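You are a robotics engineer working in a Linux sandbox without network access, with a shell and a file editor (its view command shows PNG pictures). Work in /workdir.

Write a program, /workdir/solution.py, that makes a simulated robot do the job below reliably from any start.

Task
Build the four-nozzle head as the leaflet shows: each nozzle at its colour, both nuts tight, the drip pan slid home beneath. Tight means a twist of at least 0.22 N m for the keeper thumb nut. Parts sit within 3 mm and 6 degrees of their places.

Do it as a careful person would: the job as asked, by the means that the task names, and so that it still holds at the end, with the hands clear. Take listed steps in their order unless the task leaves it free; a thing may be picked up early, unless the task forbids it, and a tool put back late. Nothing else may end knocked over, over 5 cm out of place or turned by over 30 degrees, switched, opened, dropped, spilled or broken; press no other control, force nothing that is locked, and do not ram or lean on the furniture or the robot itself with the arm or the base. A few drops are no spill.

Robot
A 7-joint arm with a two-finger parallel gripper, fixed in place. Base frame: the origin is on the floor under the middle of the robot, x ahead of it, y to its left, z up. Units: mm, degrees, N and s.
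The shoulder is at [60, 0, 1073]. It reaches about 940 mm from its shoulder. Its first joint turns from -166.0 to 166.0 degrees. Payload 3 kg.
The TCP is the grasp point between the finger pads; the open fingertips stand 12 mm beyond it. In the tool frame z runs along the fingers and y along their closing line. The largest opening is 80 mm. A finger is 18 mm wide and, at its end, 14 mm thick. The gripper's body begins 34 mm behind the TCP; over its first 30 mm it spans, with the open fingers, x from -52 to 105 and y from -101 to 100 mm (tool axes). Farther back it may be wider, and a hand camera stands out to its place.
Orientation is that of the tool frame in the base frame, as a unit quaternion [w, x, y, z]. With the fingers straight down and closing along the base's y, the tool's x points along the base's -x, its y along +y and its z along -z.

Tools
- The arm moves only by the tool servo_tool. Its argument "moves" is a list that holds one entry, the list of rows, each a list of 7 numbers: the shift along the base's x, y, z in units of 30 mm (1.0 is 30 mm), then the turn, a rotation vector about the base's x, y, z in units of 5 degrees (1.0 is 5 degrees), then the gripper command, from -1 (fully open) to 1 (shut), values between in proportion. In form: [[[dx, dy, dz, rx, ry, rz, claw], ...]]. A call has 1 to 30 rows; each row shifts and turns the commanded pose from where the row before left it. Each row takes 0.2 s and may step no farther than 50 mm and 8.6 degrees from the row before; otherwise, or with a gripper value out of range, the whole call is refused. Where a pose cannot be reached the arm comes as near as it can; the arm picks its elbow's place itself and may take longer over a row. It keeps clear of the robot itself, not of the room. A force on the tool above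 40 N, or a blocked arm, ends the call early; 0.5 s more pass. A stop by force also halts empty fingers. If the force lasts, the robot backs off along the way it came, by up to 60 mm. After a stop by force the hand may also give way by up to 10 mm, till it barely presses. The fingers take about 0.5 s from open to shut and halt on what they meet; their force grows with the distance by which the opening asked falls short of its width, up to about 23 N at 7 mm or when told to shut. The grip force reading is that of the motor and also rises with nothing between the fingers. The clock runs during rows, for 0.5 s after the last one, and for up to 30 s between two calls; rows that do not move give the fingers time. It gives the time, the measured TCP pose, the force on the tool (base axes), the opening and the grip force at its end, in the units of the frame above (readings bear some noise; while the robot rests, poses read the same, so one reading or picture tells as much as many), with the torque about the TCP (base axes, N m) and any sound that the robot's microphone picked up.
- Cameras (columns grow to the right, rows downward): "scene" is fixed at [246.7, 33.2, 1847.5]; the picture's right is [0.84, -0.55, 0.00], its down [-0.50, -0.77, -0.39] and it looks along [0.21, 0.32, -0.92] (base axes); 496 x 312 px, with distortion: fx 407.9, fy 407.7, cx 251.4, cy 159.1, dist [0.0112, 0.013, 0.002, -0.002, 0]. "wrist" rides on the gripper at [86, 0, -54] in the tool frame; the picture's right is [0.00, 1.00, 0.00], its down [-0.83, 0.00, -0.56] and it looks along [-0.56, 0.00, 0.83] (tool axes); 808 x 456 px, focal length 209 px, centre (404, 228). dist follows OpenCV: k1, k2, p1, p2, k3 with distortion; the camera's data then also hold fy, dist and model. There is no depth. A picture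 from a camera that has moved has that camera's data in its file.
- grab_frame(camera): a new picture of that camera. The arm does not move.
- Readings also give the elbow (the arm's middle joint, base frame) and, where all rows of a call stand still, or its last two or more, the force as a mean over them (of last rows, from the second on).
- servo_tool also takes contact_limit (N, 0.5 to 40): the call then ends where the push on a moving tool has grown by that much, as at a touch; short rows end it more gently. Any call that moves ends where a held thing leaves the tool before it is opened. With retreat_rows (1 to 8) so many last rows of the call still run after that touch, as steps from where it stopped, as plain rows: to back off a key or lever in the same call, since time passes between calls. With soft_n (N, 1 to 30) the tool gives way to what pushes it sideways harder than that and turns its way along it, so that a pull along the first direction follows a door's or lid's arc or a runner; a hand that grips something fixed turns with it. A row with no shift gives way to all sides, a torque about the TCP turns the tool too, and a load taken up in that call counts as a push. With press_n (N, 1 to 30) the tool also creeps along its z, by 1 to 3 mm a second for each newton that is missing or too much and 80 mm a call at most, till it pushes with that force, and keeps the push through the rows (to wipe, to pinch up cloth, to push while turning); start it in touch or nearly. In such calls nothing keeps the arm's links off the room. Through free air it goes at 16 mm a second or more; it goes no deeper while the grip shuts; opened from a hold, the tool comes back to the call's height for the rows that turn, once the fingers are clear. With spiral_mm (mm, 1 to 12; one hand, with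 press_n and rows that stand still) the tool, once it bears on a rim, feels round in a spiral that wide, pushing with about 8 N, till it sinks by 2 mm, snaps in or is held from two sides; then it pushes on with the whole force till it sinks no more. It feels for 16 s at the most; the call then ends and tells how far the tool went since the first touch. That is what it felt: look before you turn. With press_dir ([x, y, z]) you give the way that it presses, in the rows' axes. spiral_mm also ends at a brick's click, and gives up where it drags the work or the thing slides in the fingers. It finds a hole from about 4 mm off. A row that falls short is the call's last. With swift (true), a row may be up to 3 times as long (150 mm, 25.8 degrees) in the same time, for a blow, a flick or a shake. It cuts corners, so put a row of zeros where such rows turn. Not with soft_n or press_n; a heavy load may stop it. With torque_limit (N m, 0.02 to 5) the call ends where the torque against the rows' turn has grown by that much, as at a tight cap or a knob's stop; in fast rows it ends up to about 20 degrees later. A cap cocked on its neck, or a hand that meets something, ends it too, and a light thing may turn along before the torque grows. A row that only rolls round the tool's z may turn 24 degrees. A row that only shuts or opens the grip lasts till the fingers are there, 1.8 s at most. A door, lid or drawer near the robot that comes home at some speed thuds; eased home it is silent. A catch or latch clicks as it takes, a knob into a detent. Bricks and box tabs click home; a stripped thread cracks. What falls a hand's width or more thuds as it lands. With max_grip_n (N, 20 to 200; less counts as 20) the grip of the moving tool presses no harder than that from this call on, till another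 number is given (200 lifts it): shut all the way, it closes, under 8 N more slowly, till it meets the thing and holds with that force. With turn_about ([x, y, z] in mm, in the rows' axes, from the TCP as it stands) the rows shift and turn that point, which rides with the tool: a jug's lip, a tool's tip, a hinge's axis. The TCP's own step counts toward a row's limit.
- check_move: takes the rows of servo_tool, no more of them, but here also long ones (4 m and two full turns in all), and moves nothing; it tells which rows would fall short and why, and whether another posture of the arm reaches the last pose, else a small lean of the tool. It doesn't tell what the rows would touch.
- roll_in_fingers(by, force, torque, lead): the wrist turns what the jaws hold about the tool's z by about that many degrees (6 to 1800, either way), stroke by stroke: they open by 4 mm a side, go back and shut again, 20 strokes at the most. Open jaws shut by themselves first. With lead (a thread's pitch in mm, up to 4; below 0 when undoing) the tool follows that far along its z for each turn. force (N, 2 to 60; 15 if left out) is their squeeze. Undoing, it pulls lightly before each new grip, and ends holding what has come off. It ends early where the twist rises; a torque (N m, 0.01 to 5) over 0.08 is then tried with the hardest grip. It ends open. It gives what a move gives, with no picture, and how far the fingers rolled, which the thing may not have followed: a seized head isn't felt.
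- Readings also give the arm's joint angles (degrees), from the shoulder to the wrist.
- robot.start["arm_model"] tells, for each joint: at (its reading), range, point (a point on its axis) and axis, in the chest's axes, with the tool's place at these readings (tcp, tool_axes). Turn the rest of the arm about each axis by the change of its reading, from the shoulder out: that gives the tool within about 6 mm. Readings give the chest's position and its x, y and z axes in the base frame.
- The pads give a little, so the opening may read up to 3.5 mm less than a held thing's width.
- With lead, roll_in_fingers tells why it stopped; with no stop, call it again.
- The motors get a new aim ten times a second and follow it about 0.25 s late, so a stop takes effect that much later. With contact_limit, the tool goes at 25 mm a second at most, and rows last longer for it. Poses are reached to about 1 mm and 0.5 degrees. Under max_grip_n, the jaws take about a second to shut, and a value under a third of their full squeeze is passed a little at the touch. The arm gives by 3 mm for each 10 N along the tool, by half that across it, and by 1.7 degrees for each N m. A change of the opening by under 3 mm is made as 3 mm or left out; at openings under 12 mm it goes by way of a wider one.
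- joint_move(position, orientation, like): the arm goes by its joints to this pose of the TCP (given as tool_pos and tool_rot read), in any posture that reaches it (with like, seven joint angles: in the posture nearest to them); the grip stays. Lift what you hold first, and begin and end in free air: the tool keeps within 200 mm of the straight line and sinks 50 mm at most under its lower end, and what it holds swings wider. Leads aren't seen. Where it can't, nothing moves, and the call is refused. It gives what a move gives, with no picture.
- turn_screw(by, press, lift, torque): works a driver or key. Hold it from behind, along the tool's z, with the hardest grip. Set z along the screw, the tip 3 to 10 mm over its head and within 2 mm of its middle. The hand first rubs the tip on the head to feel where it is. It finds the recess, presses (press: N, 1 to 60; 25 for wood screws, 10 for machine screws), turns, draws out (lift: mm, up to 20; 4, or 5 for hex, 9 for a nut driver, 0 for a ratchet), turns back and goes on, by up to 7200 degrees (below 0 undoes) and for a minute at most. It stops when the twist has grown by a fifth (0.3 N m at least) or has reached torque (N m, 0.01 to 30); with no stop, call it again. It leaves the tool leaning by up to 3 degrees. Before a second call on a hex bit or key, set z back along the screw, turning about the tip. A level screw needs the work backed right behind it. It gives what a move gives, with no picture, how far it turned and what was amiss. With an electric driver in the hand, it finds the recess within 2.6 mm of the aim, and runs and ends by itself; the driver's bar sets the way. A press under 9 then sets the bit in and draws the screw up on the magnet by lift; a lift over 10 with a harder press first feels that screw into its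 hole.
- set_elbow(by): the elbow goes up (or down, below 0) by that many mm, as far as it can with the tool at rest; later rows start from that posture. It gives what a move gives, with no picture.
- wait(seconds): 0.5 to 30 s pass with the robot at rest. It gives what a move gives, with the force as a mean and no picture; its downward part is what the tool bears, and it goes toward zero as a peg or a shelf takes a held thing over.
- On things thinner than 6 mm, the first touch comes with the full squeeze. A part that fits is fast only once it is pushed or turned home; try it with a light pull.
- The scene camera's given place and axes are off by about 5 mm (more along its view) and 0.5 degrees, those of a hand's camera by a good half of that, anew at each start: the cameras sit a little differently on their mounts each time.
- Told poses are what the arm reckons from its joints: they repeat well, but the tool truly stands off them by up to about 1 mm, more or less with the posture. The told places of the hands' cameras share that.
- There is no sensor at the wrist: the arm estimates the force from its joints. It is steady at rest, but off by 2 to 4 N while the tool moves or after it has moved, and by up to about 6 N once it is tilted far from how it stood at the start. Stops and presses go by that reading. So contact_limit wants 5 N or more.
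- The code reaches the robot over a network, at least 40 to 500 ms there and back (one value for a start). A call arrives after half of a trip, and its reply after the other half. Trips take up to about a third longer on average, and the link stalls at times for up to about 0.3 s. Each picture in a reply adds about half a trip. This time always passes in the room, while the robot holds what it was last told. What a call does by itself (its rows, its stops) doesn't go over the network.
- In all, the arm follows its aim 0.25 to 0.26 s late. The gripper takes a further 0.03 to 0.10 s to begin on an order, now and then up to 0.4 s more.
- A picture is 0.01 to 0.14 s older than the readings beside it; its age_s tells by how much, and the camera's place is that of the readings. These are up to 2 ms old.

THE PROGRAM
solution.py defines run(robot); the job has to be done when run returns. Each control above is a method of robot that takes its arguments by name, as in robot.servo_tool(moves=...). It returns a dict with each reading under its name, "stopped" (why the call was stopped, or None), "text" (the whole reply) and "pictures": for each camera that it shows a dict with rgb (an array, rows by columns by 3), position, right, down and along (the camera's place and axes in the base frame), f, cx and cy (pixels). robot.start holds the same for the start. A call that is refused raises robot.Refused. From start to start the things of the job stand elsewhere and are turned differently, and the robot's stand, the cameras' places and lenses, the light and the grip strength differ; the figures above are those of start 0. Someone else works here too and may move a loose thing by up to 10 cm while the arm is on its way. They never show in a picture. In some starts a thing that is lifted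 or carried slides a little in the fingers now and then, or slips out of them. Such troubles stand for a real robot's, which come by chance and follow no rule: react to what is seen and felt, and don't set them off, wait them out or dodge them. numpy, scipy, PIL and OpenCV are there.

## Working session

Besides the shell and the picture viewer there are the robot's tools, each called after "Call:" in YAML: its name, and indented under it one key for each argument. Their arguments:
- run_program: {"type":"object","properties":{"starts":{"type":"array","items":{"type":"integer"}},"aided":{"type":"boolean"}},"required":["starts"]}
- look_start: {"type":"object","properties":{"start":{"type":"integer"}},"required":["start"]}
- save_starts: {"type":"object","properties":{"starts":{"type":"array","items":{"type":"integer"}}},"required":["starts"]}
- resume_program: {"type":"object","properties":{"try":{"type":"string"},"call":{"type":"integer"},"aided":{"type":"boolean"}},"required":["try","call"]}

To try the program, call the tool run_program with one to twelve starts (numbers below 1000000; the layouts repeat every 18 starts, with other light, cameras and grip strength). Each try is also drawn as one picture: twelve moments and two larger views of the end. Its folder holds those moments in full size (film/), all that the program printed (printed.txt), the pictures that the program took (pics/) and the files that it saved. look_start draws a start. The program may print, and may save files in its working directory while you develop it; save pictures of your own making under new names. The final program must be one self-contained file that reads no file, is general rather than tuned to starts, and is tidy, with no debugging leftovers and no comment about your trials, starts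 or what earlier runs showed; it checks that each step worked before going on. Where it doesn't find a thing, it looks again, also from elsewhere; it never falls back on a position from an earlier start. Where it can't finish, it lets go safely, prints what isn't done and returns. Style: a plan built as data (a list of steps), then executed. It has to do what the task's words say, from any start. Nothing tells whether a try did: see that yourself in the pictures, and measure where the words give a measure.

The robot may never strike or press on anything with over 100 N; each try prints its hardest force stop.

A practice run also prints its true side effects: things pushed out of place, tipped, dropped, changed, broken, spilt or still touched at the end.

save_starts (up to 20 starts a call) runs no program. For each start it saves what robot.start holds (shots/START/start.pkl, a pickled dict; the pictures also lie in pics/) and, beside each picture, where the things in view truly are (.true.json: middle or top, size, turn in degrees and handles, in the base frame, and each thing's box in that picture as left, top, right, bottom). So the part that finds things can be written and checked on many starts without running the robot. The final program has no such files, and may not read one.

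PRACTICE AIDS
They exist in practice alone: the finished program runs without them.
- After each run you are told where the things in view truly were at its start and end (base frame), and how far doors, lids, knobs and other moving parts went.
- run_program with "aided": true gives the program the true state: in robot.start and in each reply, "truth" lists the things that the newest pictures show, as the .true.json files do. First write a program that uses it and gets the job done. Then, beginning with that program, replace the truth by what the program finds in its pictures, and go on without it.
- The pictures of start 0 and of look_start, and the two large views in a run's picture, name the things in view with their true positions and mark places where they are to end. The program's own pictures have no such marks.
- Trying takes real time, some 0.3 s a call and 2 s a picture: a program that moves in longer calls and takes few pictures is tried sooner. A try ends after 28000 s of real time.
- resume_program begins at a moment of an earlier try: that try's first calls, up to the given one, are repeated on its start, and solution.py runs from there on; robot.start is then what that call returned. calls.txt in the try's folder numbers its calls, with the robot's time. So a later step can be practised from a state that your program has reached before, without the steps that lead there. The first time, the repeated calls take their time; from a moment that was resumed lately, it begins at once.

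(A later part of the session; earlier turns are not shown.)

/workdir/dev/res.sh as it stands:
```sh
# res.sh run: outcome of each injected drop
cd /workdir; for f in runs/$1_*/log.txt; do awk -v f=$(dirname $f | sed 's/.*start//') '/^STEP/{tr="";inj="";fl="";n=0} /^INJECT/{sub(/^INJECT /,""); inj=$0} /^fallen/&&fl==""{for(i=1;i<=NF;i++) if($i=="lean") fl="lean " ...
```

Call:
run_program:
  starts: [8,9,10,12,13,14]
  aided: true

```text
start 8: the program ran to its end; ended at 1330 s after 576 calls; force stops 0; side effects: none; picture: runs/028_start8/film.png
truly, at the start (base frame, mm): drip pan middle [530.0, -50.0, 751.0], turned -93.0 degrees; guide bush middle [803.0, -54.0, 752.0], turned 7.0 degrees; yellow trial nozzle middle [614.0, 325.0, 812.0], turned -126.0 degrees; guide bush middle [650.0, -152.0, 752.0], turned 109.0 degrees; red trial nozzle middle [672.0, 406.0, 812.0], turned -126.0 degrees; guide bush middle [826.0, 31.0, 752.0], turned 124.0 degrees; green trial nozzle middle [584.0, 284.0, 812.0], turned -126.0 degrees; guide bush middle [580.0, -338.0, 752.0], turned 114.0 degrees; blue trial nozzle middle [643.0, 365.0, 812.0], turned -126.0 degrees; keeper bar middle [483.0, 313.0, 745.0], turned -86.0 degrees; orange spacer middle [576.0, -230.0, 748.0], turned -76.0 degrees; orange spacer middle [813.0, 194.0, 748.0], turned 154.0 degrees; keeper thumb nut middle [759.0, -152.0, 752.0], turned -62.0 degrees; keeper thumb nut middle [820.0, -301.0, 752.0], turned -138.0 degrees; nozzle caddy middle [628.0, 345.0, 780.0], turned -126.0 degrees
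truly, at the end (base frame, mm): drip pan middle [693.0, 100.0, 761.0], turned -90.0 degrees; guide bush middle [710.0, 130.0, 848.0], turned 157.0 degrees; yellow trial nozzle middle [711.0, 190.0, 852.0], turned -148.0 degrees; guide bush middle [710.0, 10.0, 848.0], turned -169.0 degrees; red trial nozzle middle [710.0, 130.0, 852.0], turned -63.0 degrees; guide bush middle [711.0, 190.0, 848.0], turned -49.0 degrees; green trial nozzle middle [710.0, 69.0, 852.0], turned 6.0 degrees; guide bush middle [710.0, 69.0, 848.0], turned 144.0 degrees; blue trial nozzle middle [711.0, 10.0, 852.0], turned -158.0 degrees; keeper bar middle [710.0, 100.0, 870.0], turned -90.0 degrees; orange spacer middle [710.0, -45.0, 858.0], turned -111.0 degrees; orange spacer middle [710.0, 245.0, 858.0], turned 48.0 degrees; keeper thumb nut middle [710.0, 245.0, 887.0], turned -61.0 degrees; keeper thumb nut middle [710.0, -45.0, 887.0], turned -140.0 degrees

start 9: the program ran to its end; ended at 1136 s after 562 calls; force stops 0; side effects: nh spacer on the floor; picture: runs/028_start9/film.png
truly, at the start (base frame, mm): drip pan middle [516.0, -244.0, 751.0], turned -94.0 degrees; guide bush middle [818.0, 26.0, 752.0], turned 107.0 degrees; yellow trial nozzle middle [798.0, 328.0, 812.0], turned -91.0 degrees; guide bush middle [498.0, -4.0, 752.0], turned 37.0 degrees; red trial nozzle middle [799.0, 428.0, 812.0], turned -91.0 degrees; guide bush middle [690.0, -220.0, 752.0], turned 64.0 degrees; green trial nozzle middle [797.0, 278.0, 812.0], turned -91.0 degrees; guide bush middle [702.0, -394.0, 752.0], turned -93.0 degrees; blue trial nozzle middle [798.0, 378.0, 812.0], turned -91.0 degrees; keeper bar middle [582.0, 220.0, 745.0], turned -123.0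 degrees; orange spacer middle [625.0, -221.0, 748.0], turned -143.0 degrees; orange spacer middle [599.0, -495.0, 748.0], turned 34.0 degrees; keeper thumb nut middle [798.0, -210.0, 752.0], turned 168.0 degrees; keeper thumb nut middle [730.0, -333.0, 752.0], turned -65.0 degrees
truly, at the end (base frame, mm): drip pan middle [693.0, 0.0, 761.0], turned -90.0 degrees; guide bush middle [710.0, -91.0, 848.0], turned -177.0 degrees; yellow trial nozzle middle [738.0, 262.0, 755.0], turned 23.0 degrees; guide bush middle [710.0, 90.0, 848.0], turned 38.0 degrees; red trial nozzle middle [711.0, 30.0, 852.0], turned -121.0 degrees; guide bush middle [710.0, 30.0, 848.0], turned 23.0 degrees; green trial nozzle middle [710.0, -30.0, 852.0], turned -127.0 degrees; guide bush middle [710.0, -31.0, 848.0], turned -61.0 degrees; blue trial nozzle middle [710.0, -91.0, 852.0], turned -118.0 degrees; keeper bar middle [582.0, 220.0, 745.0], turned -123.0 degrees; orange spacer middle [312.0, -56.0, 8.0], turned -115.0 degrees; orange spacer middle [710.0, 145.0, 858.0], turned 106.0 degrees; keeper thumb nut middle [798.0, -210.0, 752.0], turned 168.0 degrees; keeper thumb nut middle [730.0, -333.0, 752.0], turned -65.0 degrees

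start 10: the program ran to its end; ended at 2130 s after 614 calls; force stops 0; side effects: nh nozzle on the floor; picture: runs/028_start10/film.png
truly, at the start (base frame, mm): drip pan middle [489.0, 220.0, 751.0], turned 132.0 degrees; guide bush middle [300.0, 408.0, 752.0], turned 35.0 degrees; yellow trial nozzle middle [212.0, 770.0, 812.0], turned -47.0 degrees; guide bush middle [583.0, 431.0, 752.0], turned 87.0 degrees; red trial nozzle middle [143.0, 843.0, 812.0], turned -47.0 degrees; guide bush middle [835.0, 290.0, 752.0], turned -90.0 degrees; green trial nozzle middle [246.0, 733.0, 812.0], turned -47.0 degrees; guide bush middle [550.0, 324.0, 752.0], turned 102.0 degrees; blue trial nozzle middle [177.0, 806.0, 812.0], turned -47.0 degrees; keeper bar middle [51.0, 635.0, 745.0], turned 127.0 degrees; orange spacer middle [363.0, 396.0, 748.0], turned -171.0 degrees; orange spacer middle [676.0, 333.0, 748.0], turned -150.0 degrees; keeper thumb nut middle [700.0, 419.0, 752.0], turned -13.0 degrees; keeper thumb nut middle [607.0, 244.0, 752.0], turned 135.0 degrees
truly, at the end (base frame, mm): drip pan middle [384.0, 525.0, 761.0], turned -45.0 degrees; guide bush middle [333.0, 601.0, 848.0], turned 19.0 degrees; yellow trial nozzle middle [333.0, 601.0, 852.0], turned 34.0 degrees; guide bush middle [375.0, 559.0, 848.0], turned 111.0 degrees; red trial nozzle middle [445.0, 197.0, 755.0], turned 118.0 degrees; guide bush middle [460.0, 474.0, 848.0], turned -66.0 degrees; green trial nozzle middle [417.0, 517.0, 852.0], turned -77.0 degrees; guide bush middle [417.0, 517.0, 848.0], turned 83.0 degrees; blue trial nozzle middle [155.0, 267.0, 14.0], turned -125.0 degrees; keeper bar middle [397.0, 537.0, 870.0], turned -45.0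 degrees; orange spacer middle [294.0, 640.0, 858.0], turned -118.0 degrees; orange spacer middle [498.0, 434.0, 858.0], turned -103.0 degrees; keeper thumb nut middle [499.0, 435.0, 887.0], turned -166.0 degrees; keeper thumb nut middle [293.0, 640.0, 887.0], turned 164.0 degrees

start 12: the program ran to its end; ended at 1031 s after 541 calls; force stops 0; side effects: none; picture: runs/028_start12/film.png
truly, at the start (base frame, mm): drip pan middle [554.0, 25.0, 751.0], turned 131.0 degrees; guide bush middle [682.0, 217.0, 752.0], turned 122.0 degrees; yellow trial nozzle middle [221.0, 609.0, 812.0], turned -58.0 degrees; guide bush middle [406.0, 193.0, 752.0], turned -107.0 degrees; red trial nozzle middle [168.0, 694.0, 812.0], turned -58.0 degrees; guide bush middle [604.0, 303.0, 752.0], turned -132.0 degrees; green trial nozzle middle [247.0, 567.0, 812.0], turned -58.0 degrees; guide bush middle [533.0, 233.0, 752.0], turned 80.0 degrees; blue trial nozzle middle [194.0, 652.0, 812.0], turned -58.0 degrees; keeper bar middle [105.0, 457.0, 745.0], turned 115.0 degrees; orange spacer middle [447.0, 512.0, 748.0], turned 43.0 degrees; orange spacer middle [261.0, 269.0, 748.0], turned -27.0 degrees; keeper thumb nut middle [569.0, 159.0, 752.0], turned -139.0 degrees; keeper thumb nut middle [722.0, 30.0, 752.0], turned 7.0 degrees; nozzle caddy middle [207.0, 630.0, 780.0], turned -58.0 degrees
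truly, at the end (base frame, mm): drip pan middle [384.0, 384.0, 761.0], turned -45.0 degrees; guide bush middle [460.0, 332.0, 848.0], turned 157.0 degrees; yellow trial nozzle middle [333.0, 460.0, 852.0], turned -74.0 degrees; guide bush middle [333.0, 460.0, 848.0], turned -99.0 degrees; red trial nozzle middle [375.0, 418.0, 852.0], turned -94.0 degrees; guide bush middle [417.0, 375.0, 848.0], turned -135.0 degrees; green trial nozzle middle [418.0, 375.0, 852.0], turned -95.0 degrees; guide bush middle [375.0, 417.0, 848.0], turned 39.0 degrees; blue trial nozzle middle [460.0, 332.0, 852.0], turned -144.0 degrees; keeper bar middle [397.0, 397.0, 870.0], turned 135.0 degrees; orange spacer middle [499.0, 294.0, 858.0], turned 172.0 degrees; orange spacer middle [294.0, 498.0, 858.0], turned 25.0 degrees; keeper thumb nut middle [293.0, 499.0, 887.0], turned -134.0 degrees; keeper thumb nut middle [653.0, 143.0, 757.0], turned -16.0 degrees

start 13: the program ran to its end; ended at 1843 s after 518 calls; force stops 0; side effects: none; picture: runs/028_start13/film.png
truly, at the start (base frame, mm): drip pan middle [477.0, 129.0, 751.0], turned -45.0 degrees; guide bush middle [627.0, 139.0, 752.0], turned -179.0 degrees; yellow trial nozzle middle [206.0, 750.0, 812.0], turned -49.0 degrees; guide bush middle [555.0, 321.0, 752.0], turned -166.0 degrees; red trial nozzle middle [140.0, 825.0, 812.0], turned -49.0 degrees; guide bush middle [357.0, 312.0, 752.0], turned -43.0 degrees; green trial nozzle middle [239.0, 713.0, 812.0], turned -49.0 degrees; guide bush middle [659.0, 480.0, 752.0], turned 153.0 degrees; blue trial nozzle middle [173.0, 788.0, 812.0], turned -49.0 degrees; keeper bar middle [51.0, 628.0, 745.0], turned 126.0 degrees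; orange spacer middle [435.0, 575.0, 748.0], turned -143.0 degrees; orange spacer middle [534.0, 516.0, 748.0], turned 137.0 degrees; keeper thumb nut middle [701.0, 407.0, 752.0], turned -142.0 degrees; keeper thumb nut middle [768.0, 282.0, 752.0], turned 95.0 degrees
truly, at the end (base frame, mm): drip pan middle [384.0, 454.0, 761.0], turned -45.0 degrees; guide bush middle [417.0, 446.0, 848.0], turned -147.0 degrees; yellow trial nozzle middle [333.0, 531.0, 852.0], turned -67.0 degrees; guide bush middle [459.0, 401.0, 852.0], turned 149.0 degrees; red trial nozzle middle [374.0, 487.0, 852.0], turned -73.0 degrees; guide bush middle [332.0, 531.0, 848.0], turned -45.0 degrees; green trial nozzle middle [417.0, 446.0, 852.0], turned 170.0 degrees; guide bush middle [375.0, 487.0, 848.0], turned 86.0 degrees; blue trial nozzle middle [173.0, 788.0, 812.0], turned -49.0 degrees; keeper bar middle [395.0, 468.0, 870.0], turned 135.0 degrees; orange spacer middle [293.0, 569.0, 858.0], turned -10.0 degrees; orange spacer middle [498.0, 364.0, 858.0], turned 75.0 degrees; keeper thumb nut middle [293.0, 569.0, 887.0], turned -139.0 degrees; keeper thumb nut middle [498.0, 364.0, 887.0], turned 101.0 degrees

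start 14: the program ran to its end; ended at 1762 s after 458 calls; force stops 5, the hardest at 61 N; side effects: none; picture: runs/028_start14/film.png
truly, at the start (base frame, mm): drip pan middle [578.0, 43.0, 751.0], turned -70.0 degrees; guide bush middle [333.0, 218.0, 752.0], turned 62.0 degrees; yellow trial nozzle middle [236.0, 645.0, 812.0], turned -14.0 degrees; guide bush middle [678.0, 368.0, 752.0], turned 22.0 degrees; red trial nozzle middle [139.0, 670.0, 812.0], turned -14.0 degrees; guide bush middle [426.0, 141.0, 752.0], turned -176.0 degrees; green trial nozzle middle [285.0, 633.0, 812.0], turned -14.0 degrees; guide bush middle [718.0, 151.0, 752.0], turned 80.0 degrees; blue trial nozzle middle [188.0, 657.0, 812.0], turned -14.0 degrees; keeper bar middle [155.0, 436.0, 745.0], turned -44.0 degrees; orange spacer middle [640.0, 220.0, 748.0], turned 151.0 degrees; orange spacer middle [598.0, 361.0, 748.0], turned -75.0 degrees; keeper thumb nut middle [766.0, 354.0, 752.0], turned -130.0 degrees; keeper thumb nut middle [824.0, 104.0, 752.0], turned 12.0 degrees
truly, at the end (base frame, mm): drip pan middle [384.0, 384.0, 761.0], turned -45.0 degrees; guide bush middle [333.0, 460.0, 848.0], turned 68.0 degrees; yellow trial nozzle middle [333.0, 460.0, 852.0], turned 2.0 degrees; guide bush middle [417.0, 376.0, 848.0], turned 35.0 degrees; red trial nozzle middle [229.0, 545.0, 755.0], turned -114.0 degrees; guide bush middle [330.0, 140.0, 752.0], turned -176.0 degrees; green trial nozzle middle [417.0, 376.0, 852.0], turned -39.0 degrees; guide bush middle [375.0, 418.0, 848.0], turned 112.0 degrees; blue trial nozzle middle [188.0, 657.0, 812.0], turned -14.0 degrees; keeper bar middle [395.0, 397.0, 870.0], turned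 135.0 degrees; keeper thumb nut middle [293.0, 499.0, 887.0], turned -133.0 degrees; keeper thumb nut middle [499.0, 293.0, 887.0], turned 32.0 degrees
```

```bash
cd /workdir; sh dev/res.sh 028 400 | sed "s/the [a-z]* [a-z]* lies where the fingers can't[ take]*i*t*/NOGRASP/g; s/the spacer lies where the fingers can't take it/NOGRASP/g" | cut -c1-270
```

```text
10 ok slide the drip pan home 68 |  picks 2 
10 ok bush 3 47 | lean 0.00 picks 2 
10 ok yellow nozzle 78 | lean 95.05 picks 3 ; the part slipped out of the fingers
10 FAIL blue nozzle NOGRASP [([21, -362, -725], 90, 283)] | lean 87.52 picks 1 ; NOGRASP; NOGRASP; NOGRASP
10 FAIL red nozzle no red nozzle is in sight [([275, -206, 16], 96, 432)] | lean 94.22 picks 2 ; no red nozzle is in sight; no red nozzle is in sight; no red nozzle is in sight
10 ok nut 1 244 | lean 90.12 picks 2 
12 ok bush 1 67 | lean 0.00 picks 2 ; something on the bench has been moved
12 ok bush 3 46 | lean 0.00 picks 2 
12 ok green nozzle 140 | lean 97.28 picks 3 
12 ok blue nozzle 119 | lean 87.66 picks 3 
12 ok keeper 75 |  picks 3 
12 FAIL nut 2 the thumb nut is not where it was [([-145, 0, 147], 0, 551), ([361, 3, 17], 90, 610)] | lean 180.00 picks 2 ; the thumb nut is not where it was; the thumb nut is not where it was; the thumb nut is not where it was
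13 ok bush 2 342 | lean 180.00 picks 2 ; the guide bush is not where it was; the guide bush is not where it was
13 FAIL bush 4 no guide bush is in sight [([29, 0, 109], 0, 571), ([92, -2, 117], 28, 565), ([-90, 0, 109], 0, 596), ([-30, 0, 109], 0, 580)] | lean 180.00 picks 0 ; NOGRASP; no guide bush is in sight; no guide bush is in sight; no guide bush is in sight
13 ok green nozzle 128 | lean 94.87 picks 3 
13 ok red nozzle 52 |  picks 2 
13 ok put spacer 1 60 | lean 0.00 picks 2 
14 ok bush 1 47 | lean 0.00 picks 2 
14 FAIL bush 4 there is no clear way for the hand [([-89, -1, 108], 0, 534), ([30, 0, 108], 0, 518), ([135, -228, 12], 0, 304), ([-30, 0, 108], 0, 523)] | lean 0.00 picks 0 ; NOGRASP; NOGRASP; there is no clear way for the hand; there is no clear way for the hand
14 ok yellow nozzle 110 | lean 95.29 picks 3 
14 FAIL red nozzle NOGRASP [([-223, -13, 15], 95, 571)] | lean 95.24 picks 1 ; the guide bush is not where it was; NOGRASP; NOGRASP
8 ok slide the drip pan home 66 |  picks 2 
8 ok bush 2 68 | lean 0.00 picks 2 
8 ok bush 3 58 | lean 180.00 picks 2 
8 ok green nozzle 66 | lean 96.23 picks 2 
8 ok red nozzle 101 | lean 95.98 picks 3 ; the part slipped out of the fingers
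8 ok nut 1 350 | lean 180.00 picks 5 ; the thumb nut has slid too far in the fingers
9 ok slide the drip pan home 57 |  picks 2 
9 ok bush 2 56 | lean 180.00 picks 2 
9 FAIL yellow nozzle NOGRASP [([-262, 29, 16], 95, 727)] | lean 95.57 picks 1 ; NOGRASP; NOGRASP; NOGRASP
9 ok put spacer 1 150 | lean 0.00 picks 2 
9 FAIL put spacer 2 no spacer is in sight [([56, -397, -731], 180, 258), ([-145, 1, 119], 0, 666)] | lean 0.00 picks 0 ; no spacer is in sight; no spacer is in sight; no spacer is in sight; no spacer is in sight
```

```bash
cd /workdir && f() { awk "/STEP $2/,/RESULT/" runs/028_start$1/log.txt | grep -v -E "^advance|^found|checkpoint|^near|^STEP" | sed 's/  */ /g; s/\[ /[/g; s/ \]/]/g; s/lean 0.00//; s/stops so far.*N stopped/STOP/; s/ stops so far.*//; s/by \[.*//'; }; f 14 "seat guide bush 4" | grep -E -v "^ #" | cut -c1-140; f 14 "seat guide bush 4" | grep -E "^ #" | grep -v picture | tail -3 | cut -c1-150; echo; grep -B2 "stopped in row" runs/028_start14/log.txt | grep "^  #" | sed 's/stops so far.*N stopped/STOP/; s/ stops so far.*//' | grep -v picture | cut -c1-150 | tail -12; echo; f 9 "put spacer 2" | grep -v "^ #" | head -9 | cut -c1-140;  echo; f 10 "put the blue" | grep -v "^ #" | sed -n '5,10p' | cut -c1-140
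```

```text
carry guide bush True -inf None None
carry guide bush False -inf None None
carry guide bush False -inf None None
carry guide bush False -inf None None
TROUBLE the guide bush lies where the fingers can't take it
fallen guide bush 0.00 [329.23 138.9 739.42] yaw -0.04  0.83 154 [0.33] 0.88
fallen guide bush 0.00 [329.12 139.2 739.21] yaw -0.11  0.94 147 [0.35] 0.91
fallen guide bush 110.28 [331.47 460.15 873.91] yaw 135.04 lean 180.00 0.65 164 [1.] 0.81
fallen guide bush 110.28 [374.63 418.18 874.15] yaw 134.91 lean 180.00 0.63 163 [1.] 0.78
fallen guide bush 0.00 [329.41 140.69 739.96] yaw 0.08  0.84 144 [0.58] 0.83
fallen guide bush 10.28 [294.75 503.36 767.3] yaw -135.46 lean 89.70 0.67 73 [0.72] 0.79
carry guide bush True -inf None None
carry guide bush False -inf None None
carry guide bush False -inf None None
carry guide bush False -inf None None
TROUBLE the guide bush lies where the fingers can't take it
fallen guide bush 0.00 [329.33 139.28 739.65] yaw -0.06  0.83 154 [0.32] 0.87
fallen guide bush 0.00 [329.33 139.01 739.48] yaw -0.12  0.83 154 [0.26] 0.87
fallen guide bush 0.00 [329.1 139.33 739.4] yaw -0.08  0.99 148 [0.35] 0.91
fallen guide bush 10.28 [320.23 503.09 767.51] yaw 44.91 lean 89.93 0.65 88 [1.] 0.69
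carry guide bush True -inf None None
carry guide bush False -inf None None
carry guide bush False -inf None None
carry guide bush False -inf None None
pinch guide bush 16.00 True 6 -15.04 [330.41 517.28 778.5 74.44 -40.]
TROUBLE there is no clear way for the hand
carry guide bush True -inf None None
carry guide bush False -inf None None
carry guide bush False -inf None None
carry guide bush False -inf None None
pinch guide bush 16.00 True 6 -15.04 [330.41 517.28 778.5 74.44 -40.]
TROUBLE there is no clear way for the hand
RESULT FAIL seat guide bush 4 there is no clear way for the hand [([-89, -1, 108], 0, 534), ([30, 0, 108], 0, 518), ([135, -228, 12], 0, 304
 #176 1r t 532.50 [315.3, 490.9, 1039.7] F [1.3, 0.3, -0.6] o 80.00 0.10 j [6 121 -10 55 -100]
 #177 1r t 533.30 [314.5, 491.6, 1039.7] F [0.0, 0.5, -0.3] o 80.00 0.00 j [6 121 -10 55 -100]
 #178 3r t 534.60 [314.4, 491.5, 1064.6] F [1.1, -0.5, -1.5] o 80.00 0.10 j [6 119 -9 59 -101]

  #274 1r  t 761.90 [330.3, 517.2, 820.1] F [1.4, -2.8, -0.2] o 60.00 0.00 j [-19  78   6  91 -15]
  #275 1r  t 762.70 [330.3, 517.1, 820.1] F [1.4, -2.8, -0.2] o 60.00 0.10 j [-19  78   6  91 -15]
  #276 3r  t 764.10 [327.8, 516.3, 827.2] F [1.5, -0.1, -3.3] o 60.00 0.10 j [-19  79   5  91 -13] STOP in row 3: the force on the tool passed its lim
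  #277 3r  t 765.30 [327.1, 516.0, 827.0] F [4.3, 2.8, -3.3] o 60.00 0.00 j [-18  79   5  92 -12] STOP in row 3: the force on the tool passed its limi
  #278 3r  t 766.50 [326.0, 515.5, 826.8] F [2.1, 3.8, -5.8] o 60.00 0.30 j [-18  79   6  92 -12] STOP in row 3: the force on the tool passed its limi
  #279 3r  t 767.70 [325.6, 515.2, 826.6] F [3.2, 4.2, -5.6] o 60.00 0.50 j [-17  79   6  92 -12] STOP in row 3: the force on the tool passed its limi
  #280 3r  t 768.90 [325.2, 514.6, 826.9] F [4.9, 3.5, -7.1] o 60.00 0.00 j [-17  79   6  92 -11] STOP in row 3: the force on the tool passed its limi
  #408 2r  t 1347.30 [396.8, 397.3, 935.3] F [2.0, -1.1, -3.7] o 35.70 23.60 j [ -1 132   1  41  94]
  #409 7r {'contact_limit': 12} t 1349.80 [397.1, 397.6, 900.1] F [2.6, -0.1, -4.4] o 35.90 23.50 j [ -1 133   1  36  94] STOP in row 7: the force on 
  #410 3r {'press_n': 8, 'spiral_mm': 3, 'press_dir': [0, 0, -1]} t 1353.60 [397.1, 396.3, 883.4] F [0.6, -0.1, -4.6] o 35.70 23.00 j [ -1 134   1  34
  #411 3r {'press_n': 8, 'spiral_mm': 4, 'press_dir': [0, 0, -1]} t 1361.10 [396.2, 395.7, 880.8] F [2.2, -3.2, -2.4] o 35.70 22.70 j [  0 134   2  34

fallen spacer 110.00 [708.32 145.74 848.91] yaw -0.03  0.97 134 [1.] 0.90
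TROUBLE no spacer is in sight
fallen spacer 110.00 [708.38 145.83 849.01] yaw 0.32  0.94 132 [1.] 0.90
TROUBLE no spacer is in sight
fallen spacer 110.00 [708.52 145.89 848.99] yaw -0.18  0.95 131 [1.] 0.90
TROUBLE no spacer is in sight
fallen spacer 110.00 [708.42 146.01 848.99] yaw -0.28  0.95 128 [1.] 0.89
TROUBLE no spacer is in sight
RESULT FAIL put spacer 2 on its stud no spacer is in sight [([56, -397, -731], 180, 258), ([-145, 1, 119], 0, 666)]

INJECT blue nozzle at [-96. -92. 250.] row 5 of 16
TROUBLE test drop
fallen blue nozzle 0.00 [274.4 1188.71 754.02] yaw 139.09 lean 87.52 0.45 324 [0.87] 0.67
carry blue nozzle True -inf None None
carry blue nozzle False -inf None None
TROUBLE the blue nozzle lies where the fingers can't take it
```

```bash
cd /workdir && f() { awk "/STEP $2/,/RESULT/" runs/028_start$1/log.txt | grep -v -E "^advance|^found|checkpoint|^near|^STEP" | sed 's/  */ /g; s/\[ /[/g; s/ \]/]/g; s/lean 0.00//; s/stops so far.*N stopped/STOP/; s/ stops so far.*//; s/by \[.*//' | sed -n '/test drop/,$p' | awk '/picture/{printf "%s ", $1; next} !/^ #/{print}' | cut -c1-150; }; f 10 "put the red" | head -12; echo; f 12 "screw thumb nut 2"; echo; f 13 "seat guide bush 2"| head -14
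```

```text
TROUBLE test drop
#323 #325 #327 #329 #331 #333 #335 #337 #339 #341 #343 #345 fallen red nozzle 0.00 [263.36 678.68 752.88] yaw -147.51 lean 94.22 0.65 581 [0.91] 0.89
carry red nozzle True -inf None None
carry red nozzle False -inf None None
pinch red nozzle 16.00 False 0 1.23 [230.56 659.69 756.5 210.07 -22.]
#347 refit red nozzle [262.93 678.39 753.] yaw -148.06 lean 94.97 0.64 203 
#350 refit red nozzle [262.98 678.54 753.2] yaw -148.19 lean 95.10 0.58 389 
gripped 13.40 [34.42 0.04 17.41] [0.62 -0.45 -0.06]
#362 #364 #366 #368 #370 #372 #374 #376 #378 #380 #382 #384 #386 #388 #390 TROUBLE no red nozzle is in sight
#396 #398 #400 #402 #404 #406 #408 #410 #412 #414 #416 #418 #420 #422 #424 TROUBLE no red nozzle is in sight
#431 #433 #435 #437 #439 #441 #443 #445 #447 #449 #451 #453 #455 #457 #459 TROUBLE no red nozzle is in sight
RESULT FAIL put the red nozzle in at its mark no red nozzle is in sight [([275, -206, 16], 96, 432)]

TROUBLE test drop
#479 #481 #483 fallen thumb nut 0.00 [667.03 130.11 764.47] yaw -166.60 lean 180.00 0.95 163 [0.86] 0.92
carry thumb nut True -inf None None
carry thumb nut False -inf None None
carry thumb nut False -inf None None
carry thumb nut False 13.17 [665.94 128.43 767.44 57.1 34.] 72.92
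#485 refit thumb nut [667.13 130.23 764.27] yaw -168.36 lean 180.00 0.66 67 
#488 refit thumb nut [667.49 130.54 764.11] yaw -168.98 lean 180.00 0.59 139 
gripped 16.90 [0.53 -0.11 3.21] [-0.17 -0.65 1.53]
#492 hold [-0.95 0.11 6.09] [0.53 0. 3.21] 0.92 0.76 0.76 55 slide 3.03
#501 #503 #505 fallen thumb nut 0.00 [657.02 154.72 756.81] yaw 71.43 lean 90.70 0.81 210 [0.82] 0.93
carry thumb nut True -inf None None
carry thumb nut False -inf None None
carry thumb nut False 13.32 [649.59 131.61 757.04 72.17 28.] 57.92
#507 refit thumb nut [655.48 156.25 756.84] yaw 75.78 lean 90.79 0.40 50 
TROUBLE the thumb nut is not where it was
#512 #514 #516 fallen thumb nut 0.00 [656.72 154.92 756.68] yaw 74.40 lean 91.05 0.80 210 [0.83] 0.93
carry thumb nut True -inf None None
carry thumb nut False -inf None None
carry thumb nut False 13.25 [650.09 131.54 756.82 74.17 28.] 57.92
#518 refit thumb nut [655.35 156.43 756.66] yaw 77.44 lean 91.24 0.43 49 
#522 refit thumb nut [655.22 156.56 756.66] yaw 77.86 lean 91.33 0.35 89 
TROUBLE the thumb nut is not where it was
#527 #529 #531 fallen thumb nut 0.00 [657.04 154.63 756.96] yaw 70.07 lean 90.75 0.80 210 [0.83] 0.93
carry thumb nut True -inf None None
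carry thumb nut False -inf None None
carry thumb nut False 13.31 [649.68 131.5 757.17 72.34 28.] 57.92
#533 refit thumb nut [655.15 155.84 757.01] yaw 75.27 lean 90.83 0.46 50 
#537 refit thumb nut [655.03 155.86 757.04] yaw 76.18 lean 91.00 0.38 90 
TROUBLE the thumb nut is not where it was
RESULT FAIL screw thumb nut 2 tight the thumb nut is not where it was [([-145, 0, 147], 0, 551), ([361, 3, 17], 90, 610)]

TROUBLE test drop
#75 #77 #79 #81 #83 #85 #87 #89 #91 fallen guide bush 109.18 [331.69 529.95 873.62] yaw 135.06 lean 180.00 0.60 163 [1.] 0.75
fallen guide bush 109.18 [459.48 396.96 843.86] yaw -44.76  0.63 171 [1.] 0.85
carry guide bush True 25.22 [459.48 396.96 871.36 74.82 0.] 60.05
#93 refit guide bush [459.52 397.41 843.88] yaw -44.76  0.50 52 
#97 refit guide bush [459.25 397.11 843.99] yaw -44.76  0.37 105 
TROUBLE the guide bush is not where it was
#103 #105 #107 #109 #111 #113 fallen guide bush 109.18 [459.49 396.46 845.09] yaw -45.01  0.69 183 [1.] 0.84
carry guide bush True 25.22 [459.49 396.46 872.59 74.78 0.] 60.05
#115 refit guide bush [460.74 396.73 845.06] yaw -45.01  0.45 53 
#119 refit guide bush [460.61 397.47 845.04] yaw -45.01  0.30 106 
TROUBLE the guide bush is not where it was
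#125 #127 #129 #131 #133 #135 fallen guide bush 9.18 [325.12 579.35 772.81] yaw 135.08 lean 180.00 0.61 72 [0.99] 0.74
carry guide bush True 24.02 [658.28 479.86 767.47 128.73 0.] 60.05
```

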